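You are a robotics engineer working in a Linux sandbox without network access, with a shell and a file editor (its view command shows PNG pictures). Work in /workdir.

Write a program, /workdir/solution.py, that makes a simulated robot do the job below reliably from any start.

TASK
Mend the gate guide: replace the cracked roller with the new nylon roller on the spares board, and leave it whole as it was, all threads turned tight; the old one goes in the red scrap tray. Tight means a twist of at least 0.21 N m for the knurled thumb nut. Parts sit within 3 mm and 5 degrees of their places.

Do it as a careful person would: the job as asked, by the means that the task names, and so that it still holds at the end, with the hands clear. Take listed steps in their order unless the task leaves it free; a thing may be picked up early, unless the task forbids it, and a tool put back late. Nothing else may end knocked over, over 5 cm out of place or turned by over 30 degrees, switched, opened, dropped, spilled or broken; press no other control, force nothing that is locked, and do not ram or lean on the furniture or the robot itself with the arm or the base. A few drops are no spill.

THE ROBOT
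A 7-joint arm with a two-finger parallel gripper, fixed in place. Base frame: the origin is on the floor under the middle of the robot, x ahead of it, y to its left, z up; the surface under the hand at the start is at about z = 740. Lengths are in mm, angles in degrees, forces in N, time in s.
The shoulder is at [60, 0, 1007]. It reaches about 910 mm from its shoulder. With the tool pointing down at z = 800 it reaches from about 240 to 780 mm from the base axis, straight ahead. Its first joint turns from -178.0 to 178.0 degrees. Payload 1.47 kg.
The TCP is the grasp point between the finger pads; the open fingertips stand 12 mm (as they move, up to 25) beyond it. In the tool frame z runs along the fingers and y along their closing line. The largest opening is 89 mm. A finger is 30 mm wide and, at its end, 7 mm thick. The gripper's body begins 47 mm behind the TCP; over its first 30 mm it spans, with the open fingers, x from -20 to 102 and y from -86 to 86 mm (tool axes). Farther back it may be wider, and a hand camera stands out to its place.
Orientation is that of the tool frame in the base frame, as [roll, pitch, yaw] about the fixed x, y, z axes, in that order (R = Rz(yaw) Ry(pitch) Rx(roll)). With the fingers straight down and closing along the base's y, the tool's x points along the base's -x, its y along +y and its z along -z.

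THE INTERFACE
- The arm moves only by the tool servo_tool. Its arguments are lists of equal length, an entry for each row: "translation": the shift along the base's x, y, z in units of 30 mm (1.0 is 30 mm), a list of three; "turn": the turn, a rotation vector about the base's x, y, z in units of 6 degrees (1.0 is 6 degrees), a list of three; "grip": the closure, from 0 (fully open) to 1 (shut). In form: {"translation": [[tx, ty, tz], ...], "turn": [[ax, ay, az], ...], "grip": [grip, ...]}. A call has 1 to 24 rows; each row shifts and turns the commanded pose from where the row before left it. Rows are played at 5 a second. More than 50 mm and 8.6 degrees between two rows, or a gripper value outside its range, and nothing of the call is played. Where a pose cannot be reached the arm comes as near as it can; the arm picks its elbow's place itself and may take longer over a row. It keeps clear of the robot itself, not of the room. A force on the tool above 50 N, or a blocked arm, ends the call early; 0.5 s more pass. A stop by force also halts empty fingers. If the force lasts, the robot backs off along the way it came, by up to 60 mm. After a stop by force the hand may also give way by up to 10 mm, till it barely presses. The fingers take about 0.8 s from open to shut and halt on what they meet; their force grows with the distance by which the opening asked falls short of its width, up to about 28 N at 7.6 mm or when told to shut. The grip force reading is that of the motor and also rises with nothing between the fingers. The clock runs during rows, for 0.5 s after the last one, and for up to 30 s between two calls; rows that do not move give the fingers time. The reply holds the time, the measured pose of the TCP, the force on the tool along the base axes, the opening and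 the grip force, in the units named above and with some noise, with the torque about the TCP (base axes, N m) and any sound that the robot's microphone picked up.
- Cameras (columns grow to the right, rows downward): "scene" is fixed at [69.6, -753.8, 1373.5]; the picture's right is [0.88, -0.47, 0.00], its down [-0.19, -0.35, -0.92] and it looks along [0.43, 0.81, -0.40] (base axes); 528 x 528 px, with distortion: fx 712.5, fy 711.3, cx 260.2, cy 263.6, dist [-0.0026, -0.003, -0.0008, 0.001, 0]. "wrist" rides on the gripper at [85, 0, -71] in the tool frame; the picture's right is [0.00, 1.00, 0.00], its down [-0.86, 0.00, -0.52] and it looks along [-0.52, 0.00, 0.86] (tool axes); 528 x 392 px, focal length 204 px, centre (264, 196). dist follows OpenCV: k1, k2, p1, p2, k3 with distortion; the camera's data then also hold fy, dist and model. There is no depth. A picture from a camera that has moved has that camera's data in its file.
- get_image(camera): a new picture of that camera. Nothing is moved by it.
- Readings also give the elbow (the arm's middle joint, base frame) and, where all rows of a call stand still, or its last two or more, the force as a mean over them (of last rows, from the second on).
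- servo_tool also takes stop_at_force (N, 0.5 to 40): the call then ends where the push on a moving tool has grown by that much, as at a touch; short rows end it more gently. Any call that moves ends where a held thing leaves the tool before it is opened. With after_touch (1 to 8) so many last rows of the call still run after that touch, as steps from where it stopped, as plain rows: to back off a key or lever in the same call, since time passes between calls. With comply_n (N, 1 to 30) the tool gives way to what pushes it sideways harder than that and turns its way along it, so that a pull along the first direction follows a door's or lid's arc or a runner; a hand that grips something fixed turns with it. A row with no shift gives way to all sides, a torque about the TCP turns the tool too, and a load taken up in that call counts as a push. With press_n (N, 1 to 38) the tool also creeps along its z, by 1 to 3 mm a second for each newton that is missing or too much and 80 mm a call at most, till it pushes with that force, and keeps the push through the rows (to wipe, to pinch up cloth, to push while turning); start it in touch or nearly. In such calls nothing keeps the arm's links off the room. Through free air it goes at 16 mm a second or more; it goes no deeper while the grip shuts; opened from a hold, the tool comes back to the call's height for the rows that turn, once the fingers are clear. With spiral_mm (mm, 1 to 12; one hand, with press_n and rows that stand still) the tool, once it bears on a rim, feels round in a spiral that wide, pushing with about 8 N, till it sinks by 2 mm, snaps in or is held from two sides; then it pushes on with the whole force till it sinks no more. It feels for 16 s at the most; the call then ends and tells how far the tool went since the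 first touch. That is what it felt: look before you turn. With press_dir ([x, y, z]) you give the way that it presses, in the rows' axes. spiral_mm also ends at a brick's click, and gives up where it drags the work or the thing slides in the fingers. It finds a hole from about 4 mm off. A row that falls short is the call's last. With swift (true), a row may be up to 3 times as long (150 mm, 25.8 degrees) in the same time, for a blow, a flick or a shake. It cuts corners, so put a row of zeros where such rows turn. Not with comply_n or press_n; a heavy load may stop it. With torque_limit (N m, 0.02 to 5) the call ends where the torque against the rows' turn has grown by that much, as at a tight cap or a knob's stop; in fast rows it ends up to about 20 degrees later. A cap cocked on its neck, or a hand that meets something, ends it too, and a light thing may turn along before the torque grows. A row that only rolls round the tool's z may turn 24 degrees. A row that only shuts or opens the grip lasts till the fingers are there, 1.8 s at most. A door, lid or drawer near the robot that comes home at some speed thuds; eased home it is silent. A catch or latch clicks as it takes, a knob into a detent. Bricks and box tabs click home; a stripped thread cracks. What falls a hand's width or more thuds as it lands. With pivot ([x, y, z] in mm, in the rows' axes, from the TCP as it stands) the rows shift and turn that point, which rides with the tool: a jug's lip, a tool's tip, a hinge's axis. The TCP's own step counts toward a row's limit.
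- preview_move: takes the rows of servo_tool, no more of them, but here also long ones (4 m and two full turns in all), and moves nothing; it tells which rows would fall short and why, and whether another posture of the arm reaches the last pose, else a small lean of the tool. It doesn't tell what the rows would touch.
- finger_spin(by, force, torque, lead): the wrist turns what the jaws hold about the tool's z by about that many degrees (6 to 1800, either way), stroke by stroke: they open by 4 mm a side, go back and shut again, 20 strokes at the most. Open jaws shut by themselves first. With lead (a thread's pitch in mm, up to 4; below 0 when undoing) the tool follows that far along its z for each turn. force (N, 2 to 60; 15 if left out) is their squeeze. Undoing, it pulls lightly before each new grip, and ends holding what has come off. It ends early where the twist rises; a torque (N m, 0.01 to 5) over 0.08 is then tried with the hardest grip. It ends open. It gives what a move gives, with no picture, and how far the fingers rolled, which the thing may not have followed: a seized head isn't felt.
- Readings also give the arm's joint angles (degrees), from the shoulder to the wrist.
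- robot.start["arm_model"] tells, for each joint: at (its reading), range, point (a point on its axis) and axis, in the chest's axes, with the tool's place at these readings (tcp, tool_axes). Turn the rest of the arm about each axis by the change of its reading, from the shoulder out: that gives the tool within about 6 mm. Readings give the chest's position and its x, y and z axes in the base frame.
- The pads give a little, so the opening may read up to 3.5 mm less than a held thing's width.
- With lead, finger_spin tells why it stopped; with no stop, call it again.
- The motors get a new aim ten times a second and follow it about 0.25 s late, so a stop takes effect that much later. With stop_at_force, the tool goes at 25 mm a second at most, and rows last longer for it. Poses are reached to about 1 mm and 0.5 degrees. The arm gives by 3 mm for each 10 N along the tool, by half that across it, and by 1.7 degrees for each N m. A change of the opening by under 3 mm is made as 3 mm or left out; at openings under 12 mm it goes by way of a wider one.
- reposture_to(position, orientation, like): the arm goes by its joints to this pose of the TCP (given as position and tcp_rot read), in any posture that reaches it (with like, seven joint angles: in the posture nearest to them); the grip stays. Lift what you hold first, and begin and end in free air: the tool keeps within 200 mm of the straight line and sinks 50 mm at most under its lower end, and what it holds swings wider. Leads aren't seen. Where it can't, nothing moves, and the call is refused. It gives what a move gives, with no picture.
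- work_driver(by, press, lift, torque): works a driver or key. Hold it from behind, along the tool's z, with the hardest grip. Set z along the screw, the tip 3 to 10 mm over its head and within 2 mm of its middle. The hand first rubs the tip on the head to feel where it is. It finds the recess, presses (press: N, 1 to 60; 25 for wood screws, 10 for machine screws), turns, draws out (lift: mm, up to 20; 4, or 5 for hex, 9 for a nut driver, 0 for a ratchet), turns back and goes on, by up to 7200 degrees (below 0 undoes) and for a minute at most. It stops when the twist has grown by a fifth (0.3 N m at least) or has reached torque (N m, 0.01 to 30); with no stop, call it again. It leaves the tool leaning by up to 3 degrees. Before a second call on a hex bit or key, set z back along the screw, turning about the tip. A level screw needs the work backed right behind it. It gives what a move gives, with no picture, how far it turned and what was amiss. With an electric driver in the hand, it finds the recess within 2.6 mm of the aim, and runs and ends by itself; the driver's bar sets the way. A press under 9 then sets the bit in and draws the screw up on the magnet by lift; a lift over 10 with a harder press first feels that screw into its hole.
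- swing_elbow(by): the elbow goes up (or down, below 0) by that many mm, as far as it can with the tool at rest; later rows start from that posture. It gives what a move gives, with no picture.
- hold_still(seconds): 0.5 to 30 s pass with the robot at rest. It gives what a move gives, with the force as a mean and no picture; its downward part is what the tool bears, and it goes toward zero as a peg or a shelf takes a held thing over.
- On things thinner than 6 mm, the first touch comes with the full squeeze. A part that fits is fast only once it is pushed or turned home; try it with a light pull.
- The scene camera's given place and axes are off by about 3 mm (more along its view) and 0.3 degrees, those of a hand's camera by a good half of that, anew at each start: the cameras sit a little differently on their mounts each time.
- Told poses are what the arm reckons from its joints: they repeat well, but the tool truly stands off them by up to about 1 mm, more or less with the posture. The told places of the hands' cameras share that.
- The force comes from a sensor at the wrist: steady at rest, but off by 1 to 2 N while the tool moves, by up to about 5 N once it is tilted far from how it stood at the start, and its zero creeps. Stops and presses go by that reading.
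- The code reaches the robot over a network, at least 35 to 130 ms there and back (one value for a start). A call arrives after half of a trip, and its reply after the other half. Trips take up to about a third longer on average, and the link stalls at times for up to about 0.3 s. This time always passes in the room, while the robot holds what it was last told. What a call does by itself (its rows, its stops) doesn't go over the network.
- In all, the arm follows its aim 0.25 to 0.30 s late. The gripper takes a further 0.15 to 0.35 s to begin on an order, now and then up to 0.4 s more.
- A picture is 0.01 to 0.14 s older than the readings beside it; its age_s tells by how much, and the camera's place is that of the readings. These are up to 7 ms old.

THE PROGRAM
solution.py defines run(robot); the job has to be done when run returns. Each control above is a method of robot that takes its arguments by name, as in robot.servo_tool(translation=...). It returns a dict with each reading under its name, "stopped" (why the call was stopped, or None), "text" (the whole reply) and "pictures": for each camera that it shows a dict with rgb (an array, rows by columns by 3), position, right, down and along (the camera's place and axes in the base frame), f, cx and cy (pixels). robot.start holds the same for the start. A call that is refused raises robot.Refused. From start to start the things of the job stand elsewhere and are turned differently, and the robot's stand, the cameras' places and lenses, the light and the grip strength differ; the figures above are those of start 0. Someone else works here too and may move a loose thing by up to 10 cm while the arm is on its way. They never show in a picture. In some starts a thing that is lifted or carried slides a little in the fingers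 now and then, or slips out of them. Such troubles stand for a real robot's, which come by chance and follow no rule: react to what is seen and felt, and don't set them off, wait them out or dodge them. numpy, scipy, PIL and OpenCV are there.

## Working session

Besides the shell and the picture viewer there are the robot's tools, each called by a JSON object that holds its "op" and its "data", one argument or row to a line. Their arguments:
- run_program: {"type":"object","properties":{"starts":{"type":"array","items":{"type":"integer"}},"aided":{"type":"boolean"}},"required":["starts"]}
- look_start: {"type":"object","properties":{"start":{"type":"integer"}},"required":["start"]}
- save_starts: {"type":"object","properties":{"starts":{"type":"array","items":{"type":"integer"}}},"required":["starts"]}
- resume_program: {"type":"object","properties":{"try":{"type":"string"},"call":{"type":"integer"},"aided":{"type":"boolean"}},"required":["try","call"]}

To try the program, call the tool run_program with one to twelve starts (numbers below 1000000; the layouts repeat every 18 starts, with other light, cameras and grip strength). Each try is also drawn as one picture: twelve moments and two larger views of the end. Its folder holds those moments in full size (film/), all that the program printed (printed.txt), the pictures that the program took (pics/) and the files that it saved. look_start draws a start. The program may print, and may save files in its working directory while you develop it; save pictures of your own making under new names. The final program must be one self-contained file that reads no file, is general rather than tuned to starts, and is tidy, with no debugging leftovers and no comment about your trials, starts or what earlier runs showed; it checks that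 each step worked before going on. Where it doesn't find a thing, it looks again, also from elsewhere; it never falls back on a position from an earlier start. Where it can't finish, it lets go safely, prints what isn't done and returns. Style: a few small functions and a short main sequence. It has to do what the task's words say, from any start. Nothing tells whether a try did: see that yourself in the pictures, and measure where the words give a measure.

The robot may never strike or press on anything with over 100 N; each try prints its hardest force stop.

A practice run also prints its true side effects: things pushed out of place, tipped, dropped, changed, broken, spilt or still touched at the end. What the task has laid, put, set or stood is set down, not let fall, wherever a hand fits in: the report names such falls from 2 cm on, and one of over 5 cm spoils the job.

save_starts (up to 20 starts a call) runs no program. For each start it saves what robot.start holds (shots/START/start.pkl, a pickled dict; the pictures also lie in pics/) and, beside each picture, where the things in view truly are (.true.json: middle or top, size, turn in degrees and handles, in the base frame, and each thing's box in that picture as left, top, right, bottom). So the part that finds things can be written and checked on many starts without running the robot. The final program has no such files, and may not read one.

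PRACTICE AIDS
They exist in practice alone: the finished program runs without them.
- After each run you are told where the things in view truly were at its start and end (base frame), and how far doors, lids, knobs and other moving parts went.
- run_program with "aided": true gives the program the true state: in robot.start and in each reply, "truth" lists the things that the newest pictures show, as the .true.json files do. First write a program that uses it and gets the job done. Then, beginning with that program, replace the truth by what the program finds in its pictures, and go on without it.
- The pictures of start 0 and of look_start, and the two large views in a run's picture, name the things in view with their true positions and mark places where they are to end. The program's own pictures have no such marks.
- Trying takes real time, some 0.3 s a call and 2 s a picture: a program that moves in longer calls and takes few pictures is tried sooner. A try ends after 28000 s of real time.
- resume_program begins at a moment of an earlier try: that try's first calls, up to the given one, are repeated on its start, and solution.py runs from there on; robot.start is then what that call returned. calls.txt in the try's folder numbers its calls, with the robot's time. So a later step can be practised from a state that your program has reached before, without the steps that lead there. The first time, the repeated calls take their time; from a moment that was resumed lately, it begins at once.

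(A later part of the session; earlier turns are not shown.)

View /workdir/pics/a.png

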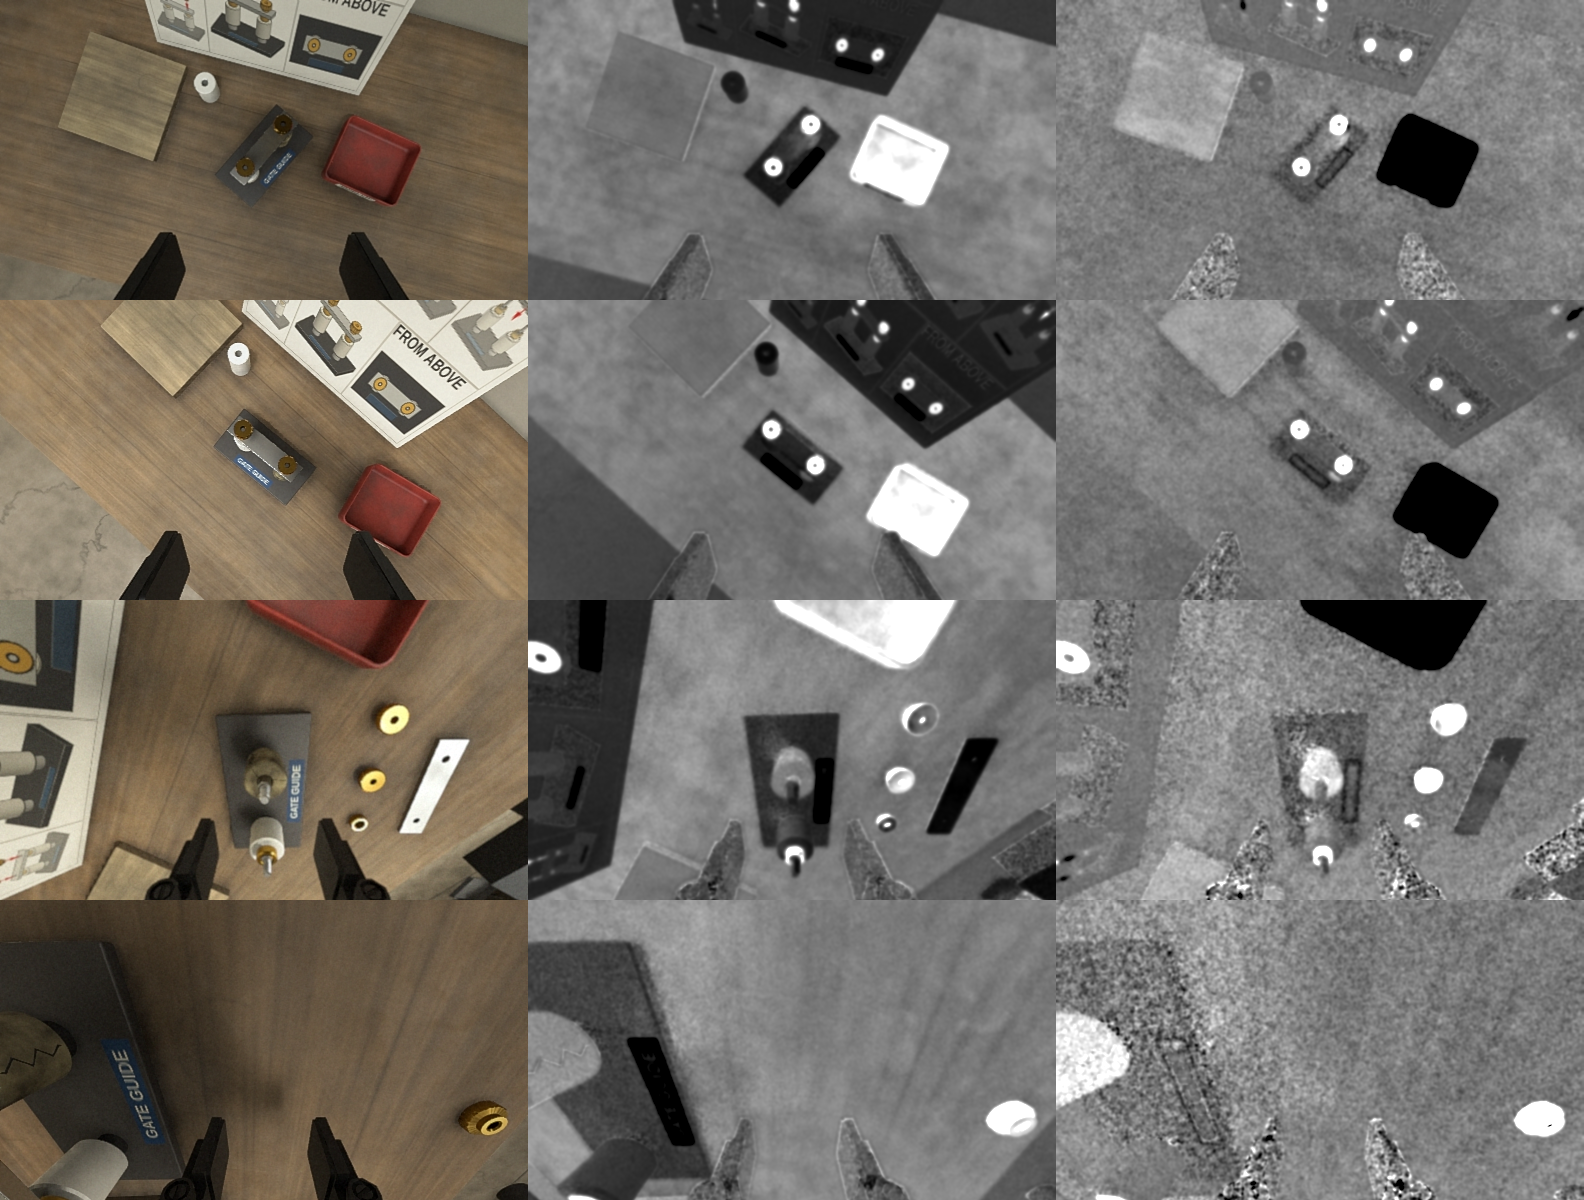

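```bash
mkdir -p /workdir/src; cd /workdir; cat > src/1_head.py <<'EOF'
"""Mend the gate guide: swap its cracked roller for the new one and screw it together again.

Everything is found with the wrist camera, by fitting the outlines of simple solids to its
pictures. Lengths are in mm, angles in degrees. The pose of a thing or of the hand is the array
[x, y, z, yaw, tilt]: yaw is a heading, and tilt leans the thing's axis (or the fingers) that way.
"""
import itertools
import math
from dataclasses import dataclass

import cv2
import numpy as np
from scipy.ndimage import distance_transform_edt, map_coordinates
from scipy.optimize import least_squares
from scipy.spatial.transform import Rotation

TABLE = 740.0
PLATE_MIDDLE = TABLE + 6
STUD_OFFSET = 45.0                    # from the middle of the guide, along it
STUD_TIP = TABLE + 98
NUT_STARTED = TABLE + 105             # middle of a nut's head when the nut rests on the first thread
PITCH = 1.25
TIGHT = 0.32                          # N m, with a margin over the 0.21 asked for
TRAVEL = TABLE + 155                  # TCP height at which the hand clears the guide
SURVEY = TABLE + 330                  # TCP height at which the hand clears the placard too
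SHOULDER = np.array([60.0, 0.0, 1007.0])
WRIST_REACH = 643.0
CAMERA = np.array([85.0, 0.0, -71.0])  # in the tool frame
FULL_OPENING = 89.0
UP = np.array([0.0, 0.0, 1.0])


class Trouble(Exception):
    """The job can't go on."""


class Dropped(Exception):
    """The part isn't in the fingers, or isn't where it was thought to be."""


# ---------------------------------------------------------------- geometry

def wrap(angle, period=360):
    return (angle + period / 2) % period - period / 2


def heading(yaw):
    return np.array([math.cos(math.radians(yaw)), math.sin(math.radians(yaw)), 0.0])


def bearing(point):
    return math.degrees(math.atan2(point[1] - SHOULDER[1], point[0] - SHOULDER[0]))


def gap(a, b):
    """Level distance between two points or poses."""
    return math.hypot(a[0] - b[0], a[1] - b[1])


def pose_of(point, z, yaw=0.0, tilt=0.0):
    return np.array([point[0], point[1], z, yaw, tilt], float)


def shifted(pose, shift):
    return pose + np.r_[shift, 0.0, 0.0]


def thing_axes(pose):
    return Rotation.from_euler("ZY", pose[3:5], degrees=True).as_matrix()


def tool_axes(pose):
    return thing_axes(pose * [1, 1, 1, 1, -1]) * [1, -1, -1]


def placed(points, pose):
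    return points @ thing_axes(pose).T + pose[:3]


def box(low, high):
    return np.array(list(itertools.product(*zip(low, high))), float)


def block(*size):
    return box(-np.array(size) / 2, np.array(size) / 2)


def cylinder(diameter, height):
    return np.array([heading(a) * diameter / 2 + UP * z
                     for a in range(0, 360, 10) for z in (-height / 2, height / 2)])


def fingertip(opening):
    """How far the fingertips stand beyond the TCP: the fingers swing on 55 mm links."""
    return math.sqrt(55 ** 2 - (opening / 2 - 9) ** 2) - 30


def hand_boxes(opening):
    """Boxes (low, high) in the tool frame: fingers and knuckles, then body, camera and wrist."""
    y, tip = opening / 2, fingertip(opening)
    right = [((-15, y, -10), (15, y + 9, tip)), ((-18, y - 3, -47), (18, y + 26, -10))]
    left = [((lo[0], -hi[1], lo[2]), (hi[0], -lo[1], hi[2])) for lo, hi in right]
    return np.array(right + left + [((-24, -y - 42, -80), (30, y + 42, -47)),
                                    ((30, -24, -130), (103, 24, -47)),
                                    ((-56, -58, -290), (56, 58, -80))], float)


def reachable(pose):
    """Whether the wrist, 247 behind the TCP and 76 to the shoulder's side, is within reach."""
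    along = tool_axes(pose)[:, 2]
    flange = pose[:3] - 247 * along - SHOULDER
    axial = flange @ along
    radial = np.linalg.norm(flange - axial * along)
    return math.hypot(axial, radial - 76) < WRIST_REACH and gap(flange, (0, 0)) > 200


@dataclass(eq=False)
class Thing:
    name: str
    colour: str
    size: tuple                 # length, width and height of what the camera and the fingers get
    round: bool
    seat: float = 0.0           # height of the middle in the whole guide
    side: int = 0               # which stud it belongs to (+1, -1), or 0 for both
    collar: float = 0.0         # how far it reaches below that
    mounted: bool = False
    pose: np.ndarray = None     # where it was last known to be

    @property
    def points(self):
        return cylinder(*self.size[1:]) if self.round else block(*self.size)

    @property
    def foot(self):
        return self.size[2] / 2 + self.collar

EOF
cat > src/2_vision.py <<'EOF'

# ---------------------------------------------------------------- pictures

def ramp(values, zero, one):
    return np.clip((values - zero) / (one - zero), 0, 1)


def blur(image, sigma):
    return cv2.GaussianBlur(image, (0, 0), sigma)


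class Camera:
    """What is learnt about the wrist camera: the table's colour in it, and how it is mounted."""

    def __init__(self, first_picture, under_hand):
        self.mount = np.zeros(6)        # shift (mm) and turn (degrees) in its own axes
        self.wood = np.ones(3)
        patch = under_hand + np.array([(x, y, 0) for x in range(-150, 151, 6) for y in range(-150, 151, 6)])
        picture = Picture(self, first_picture, FULL_OPENING)
        pixels = picture.project(patch)
        column, row = pixels[picture.sample(picture.visible, pixels) > 0.9].round().astype(int).T
        colours = blur(first_picture["rgb"].astype(np.float32), 1.5)[row, column] + 1
        colours /= colours.mean(1, keepdims=True)
        for spread in (1.0, 0.08, 0.05):
            self.wood = np.median(colours[np.abs(colours - self.wood).max(1) < spread], axis=0)


class Picture:
    """A wrist picture, with its colours taken relative to the table's."""

    def __init__(self, camera, data, opening):
        self.camera = camera
        self.place = np.array(data["position"], float)
        self.axes = np.column_stack([data["right"], data["down"], data["along"]])
        self.focal = np.array([data["f"], data.get("fy", data["f"])])
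        self.centre = np.array([data["cx"], data["cy"]], float)
        rgb = data["rgb"].astype(np.float32)
        if data.get("dist") is not None:
            matrix = np.array([[self.focal[0], 0, data["cx"]], [0, self.focal[1], data["cy"]], [0, 0, 1]])
            rgb = cv2.undistort(rgb, matrix, np.array(data["dist"], float))
        self.visible = self.past_the_hand(rgb.shape[:2], opening)
        self.read_colours(rgb / camera.wood.astype(np.float32))

    def past_the_hand(self, shape, opening):
        visible = np.ones(shape, np.float32)
        tool_to_camera = np.array([[0, 1, 0], [-0.856, 0, -0.518], [-0.518, 0, 0.856]])
        for low, high in hand_boxes(opening)[:4]:
            local = (box(low - 2, high + 2) - CAMERA) @ tool_to_camera.T
            pixels = local[:, :2] / local[:, 2:] * self.focal + self.centre
            cv2.fillConvexPoly(visible, cv2.convexHull(pixels.astype(np.int32)), 0)
        visible[int(self.centre[1] + 0.5 * self.focal[1]):] = 0
        return visible

    def read_colours(self, rgb):
        """Edge images, free of the table's grain and shadows, and soft masks, for each colour."""
        red, green, blue = cv2.split(blur(rgb, 0.7))
        light = (red + green + blue) / 3
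        warm, olive, yellow = (blur(channel, 0.8) / (blur(light, 0.8) + 5) for channel in
                               (red - blue, 2 * green - red - blue, green - blue))
        wood = (np.abs(blur(warm, 2)) < 0.12) & (np.abs(blur(olive, 3)) < 0.04) & (self.visible > 0)
        level = np.median(light[wood]) if wood.sum() > 2000 else np.median(light)
        grey, brass = ramp(warm, -0.12, -0.22), ramp(yellow, 0.2, 0.35) * ramp(olive, -0.05, 0.1)
        self.masks = {"wood": wood.astype(np.float32), "grey": grey, "brass": brass,
                      "white": grey * ramp(light / level, 1.0, 1.3), "red": ramp(olive, -0.2, -0.4),
                      "olive": ramp(blur(olive, 1), 0.04, 0.1) * (1 - brass)}
        scale = 0.5 * (level + light)
        self.edges = {"grey": (blue - red) / level, "white": (blue - red) / level,
                      "brass": 0.5 * (green - blue) / scale, "red": 0.5 * (red - green) / scale,
                      "olive": 2 * blur(olive, 0.8)}

    def project(self, points, mount=None):
        mount = self.camera.mount if mount is None else mount
        turn = Rotation.from_rotvec(mount[3:], degrees=True).as_matrix()
        local = ((points - self.place) @ self.axes - mount[:3]) @ turn
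        return local[..., :2] / np.maximum(local[..., 2:], 1.0) * self.focal + self.centre

    @staticmethod
    def sample(image, pixels):
        return map_coordinates(image, [pixels[..., 1], pixels[..., 0]], order=1)

    def seen(self, colour, points):
        """How much each of these points shows the colour; 0 where it can't be seen."""
        return self.sample(self.masks[colour] * self.visible, self.project(points))

    def outline(self, solid, pose, colour, reach):
        """Points on a convex solid's outline, their outward normals in the picture, the pixels of
        the edges found within reach of them, and how far off these are (NaN where there is none)."""
        pixels = self.project(placed(solid, pose))
        hull = cv2.convexHull(pixels.astype(np.float32), returnPoints=False).ravel()
        hull = np.r_[hull, hull[0]]
        sides = np.diff(pixels[hull], axis=0)
        ends = np.r_[0, np.cumsum(np.linalg.norm(sides, axis=1))]
        steps = np.arange(0.5, ends[-1], max(2.0, ends[-1] / 250))
        points = np.column_stack([np.interp(steps, ends, solid[hull, k]) for k in range(3)])
        normals = sides[np.searchsorted(ends, steps) - 1][:, ::-1] * [1, -1]
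        normals /= np.linalg.norm(normals, axis=1, keepdims=True)
        at = self.project(placed(points, pose))
        offsets = np.arange(-reach - 1.5, reach + 1.6, 0.5)
        lines = at[:, None] + normals[:, None] * offsets[:, None]
        clear = self.sample(self.visible, lines).min(1) > 0.9
        along = normals[:, None, ::-1] * [1, -1]
        profile = sum(self.sample(self.edges[colour], lines + k * along) for k in (-1, 0, 1)) / 3
        drop, offsets = profile[:, :-4] - profile[:, 4:], offsets[2:-2]
        best = np.argmax(drop[:, 1:-1], axis=1) + 1
        before, peak, after = (drop[np.arange(len(drop)), best + k] for k in (-1, 0, 1))
        off = offsets[best] + 0.25 * (after - before) / np.maximum(2 * peak - before - after, 1e-6)
        off[(peak < 0.035) | (peak < np.maximum(before, after))] = np.nan
        return points[clear], normals[clear], (at + normals * off[:, None])[clear], off[clear]


def fit(pictures, solids, pose, free, reaches=(8, 4, 2, 2), calibrate=False):
    """Moves the free entries of a pose (and, to calibrate, the camera's mount) till the outlines of
    the solids (points, colour) lie on edges. Gives the pose and the share of the outline that does."""
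    camera, pose, free = pictures[0].camera, np.array(pose, float), list(free)
    expected = np.array([1.7, 1.7, 3.0, 0.2, 0.2, 0.2])

    def trace(reach):
        return [(picture, *picture.outline(solid, pose, colour, reach))
                for picture in pictures for solid, colour in solids]

    def misses(values, outlines):
        trial = pose.copy()
        trial[free] = values[:len(free)]
        mount = values[len(free):] if calibrate else None
        rows = [np.nan_to_num(((picture.project(placed(points, trial), mount) - edges) * normals).sum(1))
                for picture, points, normals, edges, _ in outlines]
        rows.append(0.02 * (trial - pose))
        return np.concatenate(rows + ([np.tile(0.15 * mount / expected, 20)] if calibrate else []))

    for reach in reaches:
        values = least_squares(misses, np.r_[pose[free], camera.mount if calibrate else []], args=(trace(reach),),
                               loss="cauchy", f_scale=reach / 4, max_nfev=8).x
        pose[free] = values[:len(free)]
        if calibrate:
            camera.mount = values[len(free):]
    off = np.concatenate([outline[-1] for outline in trace(3)])
    return pose, np.nan_to_num(np.exp(-0.5 * off ** 2)).sum() / max(len(off), 25 * len(pictures))


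MAP_STEP = 4
MAP = np.dstack(np.meshgrid(np.arange(-500, 1050, MAP_STEP), np.arange(-1000, 1000, MAP_STEP), 0.0, indexing="ij"))
MAP = MAP.reshape(MAP.shape[0], 3, -1).transpose(0, 2, 1) if False else np.stack(
    np.meshgrid(np.arange(-500.0, 1050, MAP_STEP), np.arange(-1000.0, 1000, MAP_STEP), [0.0], indexing="ij"), -1)[:, :, 0]


def candidates(picture, thing, height, least):
    """Poses, best first, at which a picture shows a patch of the thing's colour and size."""
    colour = picture.seen(thing.colour, MAP + UP * height)
    unseen = 1 - picture.sample(picture.visible, picture.project(MAP + UP * height))
    half = np.array(thing.size[:2]) / 2
    span = np.arange(-int(half[0] + 45) // MAP_STEP, int(half[0] + 45) // MAP_STEP + 2) * MAP_STEP
    span = span - span.mean()
    x, y = np.meshgrid(span, span, indexing="ij")
    yaws = [0] if thing.round else range(0, 180, 6)
    scores = []
    for u, v, _ in map(heading, yaws):
        out = (np.hypot(x, y) - half[0] if thing.round else
               np.maximum(np.abs(x * u + y * v) - half[0], np.abs(y * u - x * v) - half[1]))
        inside, around = (out < 0) * 1.0, ((out > 0.4 * min(half[1], 25)) & (out < 24)) * 1.0
        scores.append(cv2.filter2D(colour, -1, inside / inside.sum())
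                      - cv2.filter2D(colour + 0.5 * unseen, -1, around / around.sum()))
    score, which, found = np.max(scores, axis=0), np.argmax(scores, axis=0), []
    while score.max() > least and len(found) < 8:
        cell = np.unravel_index(score.argmax(), score.shape)
        found.append(pose_of(MAP[cell], height, yaws[which[cell]]))
        score[np.linalg.norm(MAP - MAP[cell], axis=2) < max(30, half[0])] = 0
    return found
EOF
python3 - <<'EOF'
s=open('/workdir/src/2_vision.py').read()
i=s.index("MAP = np.dstack"); j=s.index("\n\ndef candidates")
s=s[:i]+"MAP = np.mgrid[-500.0:1050:MAP_STEP, -1000:1000:MAP_STEP, 0:1][..., 0].transpose(1, 2, 0)   # level grid of points\n"+s[j:]
s=s.replace("""    span = np.arange(-int(half[0] + 45) // MAP_STEP, int(half[0] + 45) // MAP_STEP + 2) * MAP_STEP
    span = span - span.mean()
    x, y = np.meshgrid(span, span, indexing="ij")
""","""    cells = int(half[0] + 45) // MAP_STEP
    x, y = np.mgrid[-cells:cells + 1, -cells:cells + 1] * MAP_STEP
""")
open('/workdir/src/2_vision.py','w').write(s)
EOF
cat > dev/t1.py <<'EOF'
import pickle,glob,time,sys
exec(open('src/1_head.py').read()+open('src/2_vision.py').read())
np.set_printoptions(precision=2,suppress=True,linewidth=200)
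L=lambda f:pickle.load(open(f,'rb'))
def camera(n):
    st=L(f'shots/{n}/start.pkl'); return Camera(st['pictures']['wrist'],np.array([*st['position'][:2],TABLE]))
plate=Thing('guide','grey',(190,100,12),False); tray=Thing('tray','red',(150,130,35),False); new=Thing('r','white',(40,40,40),True)
if __name__=='__main__':
  for d in sorted(glob.glob('runs/005_*')):
    n=int(d.split('start')[1]); cam=camera(n)
    D=[L(f) for f in sorted(glob.glob(d+'/p00[0-6]*.pkl'))]; t0=time.time()
    P=[Picture(cam,x,x['w']) for x in D]
    tr=[t for t in D[0]['truth'] if t['name']=='gate guide base'][0]
    C=candidates(P[0],plate,PLATE_MIDDLE,0.4); 
    g,q=fit(P[:1],[(plate.points,'grey')],C[0],(0,1,3))
    nuts=[(cylinder(30,10)+[s*45,0,92],'brass') for s in(1,-1)]
    g2,q2=fit(P[:6],[(plate.points,'grey')]+nuts,g,(0,1,3),(8,5,3,2,2),calibrate=True)
    print(n,'wood',cam.wood,len(C),'q %.2f %.2f'%(q,q2),'err',g2[:2]-tr['centre'][:2],'%.1f'%wrap(g2[3]-tr['yaw'],180),'mount',cam.mount,'t %.1f'%(time.time()-t0))
    print('    plate per view',*[(lambda r:'%s%.2f'%((r[0]-g2)[[0,1,3]],r[1]))(fit([p],[(plate.points,'grey')],g2,(0,1,3),(4,2,2))) for p in P[1:]])
    print('    nuts',*[(lambda r:'%s%.2f'%((r[0]-g2)[[0,1,2]],r[1]))(fit(P[1:],[k],g2,(0,1,2),(4,2,2))) for k in nuts],'plate z',(fit(P[1:],[(plate.points,'grey')],g2,(0,1,2,3),(4,2,2))[0]-g2)[:4], 'tray',[c[:2] for c in candidates(P[0],tray,TABLE+25,0.4)],'new',[c[:2] for c in candidates(P[0],new,TABLE+35,0.3)])
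EOF
python3 dev/t1.py
```

```text
1 wood [1.31 0.99 0.71] 2 q 0.65 0.55 err [-0.2   0.64] -0.0 mount [-0.79  2.05 -6.04 -0.13 -0.33 -0.09] t 1.3
    plate per view [-0.32  0.64 -0.28]0.79 [ 0.94 -1.02 -0.08]0.44 [ 0.53 -0.32 -0.15]0.66 [-1.45  1.11 -0.21]0.62 [ 1.41 -1.6  -0.77]0.66 [ 0.53 -1.23 -0.63]0.64
    nuts [0.65 0.67 1.09]0.63 [-0.78 -0.36  0.58]0.63 plate z [-0.1  -0.35 -1.24 -0.09] tray [array([696.,  12.])] new [array([860., 184.]), array([712., 524.]), array([796., 128.]), array([796., 196.]), array([796., 160.]), array([796., 228.]), array([800., 268.]), array([796., 324.])]
10 wood [1.27 1.   0.73] 4 q 0.62 0.58 err [ 0.34 -0.46] -0.2 mount [ 0.11 -0.56 -7.6  -0.17  0.05  0.06] t 1.1
    plate per view [0.06 0.09 0.11]0.58 [ 1.06 -0.35  0.11]0.49 [-0.21  0.27  0.2 ]0.74 [-0.29  0.04 -0.09]0.58 [-0.09 -0.31 -0.14]0.71 [ 0.38 -0.2  -0.18]0.69
    nuts [-0.6   1.2  -0.55]0.52 [-0.77 -0.61  0.49]0.55 plate z [ 0.18 -0.09 -0.29 -0.05] tray [array([596.,  80.])] new [array([572., 492.]), array([756., 232.]), array([708., 316.]), array([704., 392.]), array([708., 424.]), array([704., 172.]), array([704., 208.]), array([704., 256.])]
11 wood [1.22 1.02 0.77] 6 q 0.50 0.56 err [-0.03 -2.3 ] -0.2 mount [-0.63 -0.1  -8.41 -0.16  0.01  0.09] t 1.6
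    plate per view [-1.61 -0.93  0.  ]0.61 [-0.35  0.06 -0.27]0.67 [0.27 0.33 0.47]0.70 [-0.08 -0.38 -0.02]0.81 [ 1.61  1.01 -0.06]0.45 [ 0.25 -0.34  0.01]0.74
    nuts [-0.21  0.92  1.69]0.61 [ 0.86 -0.63  0.63]0.65 plate z [ 0.05 -0.07 -0.69  0.01] tray [array([692., -80.])] new [array([756., 444.]), array([852.,  84.]), array([804., 172.]), array([804., 276.]), array([800., 244.]), array([804.,  24.]), array([744., 416.]), array([800., 112.])]
12 wood [1.27 1.   0.73] 5 q 0.49 0.56 err [0.22 1.57] -0.1 mount [-0.65  2.43 -7.57 -0.42  0.34 -0.03] t 1.6
    plate per view [ 0.06  0.54 -0.04]0.52 [ 0.03 -0.49  0.05]0.43 [ 0.21 -0.06  0.13]0.79 [-0.15 -1.3  -0.7 ]0.68 [-0.09  0.78  0.42]0.65 [-0.29 -0.27  0.26]0.69
    nuts [ 1.4   0.09 -0.18]0.53 [-0.71 -0.41 -0.01]0.58 plate z [-0.04 -0.29 -0.28  0.11] tray [array([ -12., -560.])] new [array([ 252., -584.]), array([ 128., -708.]), array([  76., -648.]), array([ 296., -652.]), array([ 216., -652.]), array([ 136., -648.]), array([ 168., -648.]), array([ 328., -652.])]
14 wood [1.28 1.   0.72] 4 q 0.51 0.57 err [-1.15  0.82] -0.4 mount [ 0.9   1.63 -4.01  0.08  0.    0.06] t 1.7
    plate per view [-0.43  1.02  0.19]0.59 [ 0.22 -0.49  0.22]0.48 [0.36 0.11 0.22]0.72 [-0.29 -0.09  0.07]0.71 [-0.53 -0.93 -0.53]0.57 [-0.75  0.46  0.74]0.66
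    nuts [0.88 0.55 0.44]0.55 [ 0.25 -0.45  1.98]0.59 plate z [-0.14 -0.12 -0.21  0.07] tray [array([ 404., -584.])] new [array([ 660., -212.]), array([ 628., -584.]), array([ 652., -488.]), array([ 548., -588.]), array([ 720., -420.]), array([ 696., -440.]), array([ 744., -400.]), array([ 588., -544.])]
15 wood [1.21 1.02 0.78] 5 q 0.62 0.59 err [ 0.64 -0.7 ] -0.8 mount [ 0.51  1.82 -5.29 -0.14  0.35  0.14] t 1.6
    plate per view [-0.24  0.22 -0.26]0.62 [ 1.12 -0.26  0.18]0.43 [-0.18  0.22  0.1 ]0.73 [-0.24 -0.18 -0.29]0.60 [-0.65 -0.24  0.56]0.71 [ 0.06 -0.54  0.14]0.67
    nuts [ 0.02  1.09 -0.08]0.59 [-0.09 -0.75 -0.04]0.58 plate z [ 0.13 -0.2  -0.61  0.02] tray [array([672., -36.])] new [array([732., 580.]), array([856., 124.]), array([720., 552.]), array([808., 216.]), array([808., 308.]), array([804.,  76.]), array([804., 276.]), array([804., 152.])]
2 wood [1.21 1.01 0.78] 4 q 0.54 0.59 err [-0.37 -0.26] 0.3 mount [-1.39  1.74 -3.05  0.24  0.07  0.01] t 1.1
    plate per view [-0.69  0.05  0.16]0.62 [ 1.31  0.19 -0.05]0.43 [-0.27  0.12 -0.17]0.72 [-0.88 -0.11  0.15]0.54 [-0.19 -0.23  0.16]0.72 [ 0.63 -0.61 -0.27]0.67
    nuts [-0.06  0.79  0.41]0.62 [ 0.17 -0.79 -0.23]0.64 plate z [ 0.14 -0.1  -0.69 -0.02] tray [array([600., 156.])] new [array([608., 572.]), array([756., 304.]), array([700., 248.]), array([700., 388.]), array([700., 484.]), array([696., 452.]), array([700., 328.]), array([700., 296.])]
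5 wood [1.18 1.02 0.8 ] 4 q 0.65 0.56 err [-2.46 -1.26] -0.1 mount [ 1.1   1.13 -2.23  0.02  0.11  0.01] t 1.5
    plate per view [-0.44 -0.39  0.03]0.67 [0.28 0.75 0.17]0.66 [-0.84  0.64  0.21]0.64 [ 0.48 -0.5   0.03]0.66 [ 1.86 -0.57  0.12]0.44 [-0.02 -0.72  0.07]0.66
    nuts [1.09 1.07 0.75]0.54 [ 0.49 -1.08 -0.72]0.63 plate z [ 0.28 -0.12 -1.34  0.12] tray [array([ -20., -532.])] new [array([ 328., -580.]), array([ 116., -712.]), array([ 280., -656.]), array([  56., -656.]), array([ 204., -660.]), array([ 144., -652.]), array([ 312., -656.]), array([  96., -656.])]
8 wood [1.22 1.01 0.77] 5 q 0.48 0.57 err [-0.31 -0.47] -0.1 mount [ 0.49  0.69 -8.34  0.09  0.1   0.03] t 1.5
    plate per view [-1.64 -0.54  0.27]0.51 [ 4.24  1.2  -0.17]0.59 [0.02 0.22 0.01]0.75 [0.43 0.24 0.09]0.79 [-0.42 -0.52  0.17]0.53 [-0.25 -0.38  0.07]0.68
    nuts [-0.21  0.78  1.82]0.61 [-0.05 -0.82  1.33]0.63 plate z [ 0.04 -0.03 -0.7   0.07] tray [array([664.,  24.])] new [array([808., 156.]), array([604., 496.]), array([756., 244.]), array([756., 332.]), array([752., 100.]), array([752., 184.]), array([752., 140.]), array([752., 300.])]
9 wood [1.25 1.   0.75] 5 q 0.55 0.58 err [0.62 0.74] -0.6 mount [ 1.21  0.24 -4.08 -0.31 -0.02  0.03] t 1.1
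    plate per view [-0.33  0.1  -0.12]0.59 [0.68 0.03 0.1 ]0.48 [-0.44  0.23  0.03]0.75 [-0.02 -0.22  0.06]0.57 [ 0.14 -0.2  -0.11]0.68 [ 0.2  -0.92 -0.24]0.70
    nuts [-0.43  1.46  0.11]0.60 [-0.52 -0.96  0.06]0.63 plate z [ 0.11 -0.12 -0.48 -0.08] tray [array([664.,  80.])] new [array([808., 232.]), array([588., 688.]), array([756., 316.]), array([580., 656.]), array([752., 172.]), array([752., 392.]), array([756., 424.]), array([752., 260.])]
```

```bash
cd /workdir && ls -la . src dev runs && cat src/1_head.py
```

```text
.:
total 40
drwxr-xr-x  8 agent agent 4096 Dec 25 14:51 .
drwxr-xr-x 22 root  root  4096 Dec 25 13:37 ..
drwxr-xr-x  2 agent agent 4096 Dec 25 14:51 dev
drwxr-xr-x  2 agent agent 4096 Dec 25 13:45 pics
drwxr-xr-x 21 agent agent 4096 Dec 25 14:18 runs
drwxr-xr-x 20 agent agent 4096 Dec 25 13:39 shots
-rw-r--r--  1 agent agent 7459 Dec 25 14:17 solution.py
drwxr-xr-x  2 agent agent 4096 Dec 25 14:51 src
drwxr-xr-x  3 agent agent 4096 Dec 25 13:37 start0

dev:
total 52
drwxr-xr-x 2 agent agent 4096 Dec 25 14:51 .
drwxr-xr-x 8 agent agent 4096 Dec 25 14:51 ..
-rw-r--r-- 1 agent agent 3532 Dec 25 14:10 base.py
-rw-r--r-- 1 agent agent 2051 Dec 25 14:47 col.py
-rw-r--r-- 1 agent agent 1293 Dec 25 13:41 e1.py
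-rw-r--r-- 1 agent agent 1247 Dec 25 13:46 e2.py
-rw-r--r-- 1 agent agent 1827 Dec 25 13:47 e3.py
-rw-r--r-- 1 agent agent 2529 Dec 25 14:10 e4.py
-rw-r--r-- 1 agent agent 3927 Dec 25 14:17 e5.py
-rw-r--r-- 1 agent agent  776 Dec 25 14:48 fv.py
-rw-r--r-- 1 agent agent  737 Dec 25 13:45 mont.py
-rw-r--r-- 1 agent agent  222 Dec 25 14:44 short.sh
-rw-r--r-- 1 agent agent 1634 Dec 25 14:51 t1.py

runs:
total 84
drwxr-xr-x 21 agent agent 4096 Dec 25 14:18 .
drwxr-xr-x  8 agent agent 4096 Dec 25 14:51 ..
drwxr-xr-x  4 agent agent 4096 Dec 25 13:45 002_start0
drwxr-xr-x  4 agent agent 4096 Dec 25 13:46 003_start0
drwxr-xr-x  4 agent agent 4096 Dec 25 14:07 004_start0
drwxr-xr-x  4 agent agent 4096 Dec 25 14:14 005_start1
drwxr-xr-x  4 agent agent 4096 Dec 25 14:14 005_start10
drwxr-xr-x  4 agent agent 4096 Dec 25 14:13 005_start11
drwxr-xr-x  4 agent agent 4096 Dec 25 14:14 005_start12
drwxr-xr-x  4 agent agent 4096 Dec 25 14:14 005_start14
drwxr-xr-x  4 agent agent 4096 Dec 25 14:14 005_start15
drwxr-xr-x  4 agent agent 4096 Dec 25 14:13 005_start2
drwxr-xr-x  4 agent agent 4096 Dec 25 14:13 005_start5
drwxr-xr-x  4 agent agent 4096 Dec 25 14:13 005_start8
drwxr-xr-x  4 agent agent 4096 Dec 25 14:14 005_start9
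drwxr-xr-x  4 agent agent 4096 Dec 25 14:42 006_start13
drwxr-xr-x  4 agent agent 4096 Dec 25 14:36 006_start16
drwxr-xr-x  4 agent agent 4096 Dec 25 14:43 006_start3
drwxr-xr-x  4 agent agent 4096 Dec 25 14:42 006_start4
drwxr-xr-x  4 agent agent 4096 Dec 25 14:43 006_start6
drwxr-xr-x  4 agent agent 4096 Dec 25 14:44 006_start7

src:
total 28
drwxr-xr-x 2 agent agent 4096 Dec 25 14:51 .
drwxr-xr-x 8 agent agent 4096 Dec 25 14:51 ..
-rw-r--r-- 1 agent agent 4548 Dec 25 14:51 1_head.py
-rw-r--r-- 1 agent agent 9082 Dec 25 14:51 2_vision.py
"""Mend the gate guide: swap its cracked roller for the new one and screw it together again.

Everything is found with the wrist camera, by fitting the outlines of simple solids to its
pictures. Lengths are in mm, angles in degrees. The pose of a thing or of the hand is the array
[x, y, z, yaw, tilt]: yaw is a heading, and tilt leans the thing's axis (or the fingers) that way.
"""
import itertools
import math
from dataclasses import dataclass

import cv2
import numpy as np
from scipy.ndimage import distance_transform_edt, map_coordinates
from scipy.optimize import least_squares
from scipy.spatial.transform import Rotation

TABLE = 740.0
PLATE_MIDDLE = TABLE + 6
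STUD_OFFSET = 45.0                    # from the middle of the guide, along it
STUD_TIP = TABLE + 98
NUT_STARTED = TABLE + 105             # middle of a nut's head when the nut rests on the first thread
PITCH = 1.25
TIGHT = 0.32                          # N m, with a margin over the 0.21 asked for
TRAVEL = TABLE + 155                  # TCP height at which the hand clears the guide
SURVEY = TABLE + 330                  # TCP height at which the hand clears the placard too
SHOULDER = np.array([60.0, 0.0, 1007.0])
WRIST_REACH = 643.0
CAMERA = np.array([85.0, 0.0, -71.0])  # in the tool frame
FULL_OPENING = 89.0
UP = np.array([0.0, 0.0, 1.0])


class Trouble(Exception):
    """The job can't go on."""


class Dropped(Exception):
    """The part isn't in the fingers, or isn't where it was thought to be."""


# ---------------------------------------------------------------- geometry

def wrap(angle, period=360):
    return (angle + period / 2) % period - period / 2


def heading(yaw):
    return np.array([math.cos(math.radians(yaw)), math.sin(math.radians(yaw)), 0.0])


def bearing(point):
    return math.degrees(math.atan2(point[1] - SHOULDER[1], point[0] - SHOULDER[0]))


def gap(a, b):
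    """Level distance between two points or poses."""
    return math.hypot(a[0] - b[0], a[1] - b[1])


def pose_of(point, z, yaw=0.0, tilt=0.0):
    return np.array([point[0], point[1], z, yaw, tilt], float)


def shifted(pose, shift):
    return pose + np.r_[shift, 0.0, 0.0]


def thing_axes(pose):
    return Rotation.from_euler("ZY", pose[3:5], degrees=True).as_matrix()


def tool_axes(pose):
    return thing_axes(pose * [1, 1, 1, 1, -1]) * [1, -1, -1]


def placed(points, pose):
    return points @ thing_axes(pose).T + pose[:3]


def box(low, high):
    return np.array(list(itertools.product(*zip(low, high))), float)


def block(*size):
    return box(-np.array(size) / 2, np.array(size) / 2)


def cylinder(diameter, height):
    return np.array([heading(a) * diameter / 2 + UP * z
                     for a in range(0, 360, 10) for z in (-height / 2, height / 2)])


def fingertip(opening):
    """How far the fingertips stand beyond the TCP: the fingers swing on 55 mm links."""
    return math.sqrt(55 ** 2 - (opening / 2 - 9) ** 2) - 30


def hand_boxes(opening):
    """Boxes (low, high) in the tool frame: fingers and knuckles, then body, camera and wrist."""
    y, tip = opening / 2, fingertip(opening)
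    right = [((-15, y, -10), (15, y + 9, tip)), ((-18, y - 3, -47), (18, y + 26, -10))]
    left = [((lo[0], -hi[1], lo[2]), (hi[0], -lo[1], hi[2])) for lo, hi in right]
    return np.array(right + left + [((-24, -y - 42, -80), (30, y + 42, -47)),
                                    ((30, -24, -130), (103, 24, -47)),
                                    ((-56, -58, -290), (56, 58, -80))], float)


def reachable(pose):
    """Whether the wrist, 247 behind the TCP and 76 to the shoulder's side, is within reach."""
    along = tool_axes(pose)[:, 2]
    flange = pose[:3] - 247 * along - SHOULDER
    axial = flange @ along
    radial = np.linalg.norm(flange - axial * along)
    return math.hypot(axial, radial - 76) < WRIST_REACH and gap(flange, (0, 0)) > 200


@dataclass(eq=False)
class Thing:
    name: str
    colour: str
    size: tuple                 # length, width and height of what the camera and the fingers get
    round: bool
    seat: float = 0.0           # height of the middle in the whole guide
    side: int = 0               # which stud it belongs to (+1, -1), or 0 for both
    collar: float = 0.0         # how far it reaches below that
    mounted: bool = False
    pose: np.ndarray = None     # where it was last known to be

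    @property
    def points(self):
        return cylinder(*self.size[1:]) if self.round else block(*self.size)

    @property
    def foot(self):
        return self.size[2] / 2 + self.collar
```

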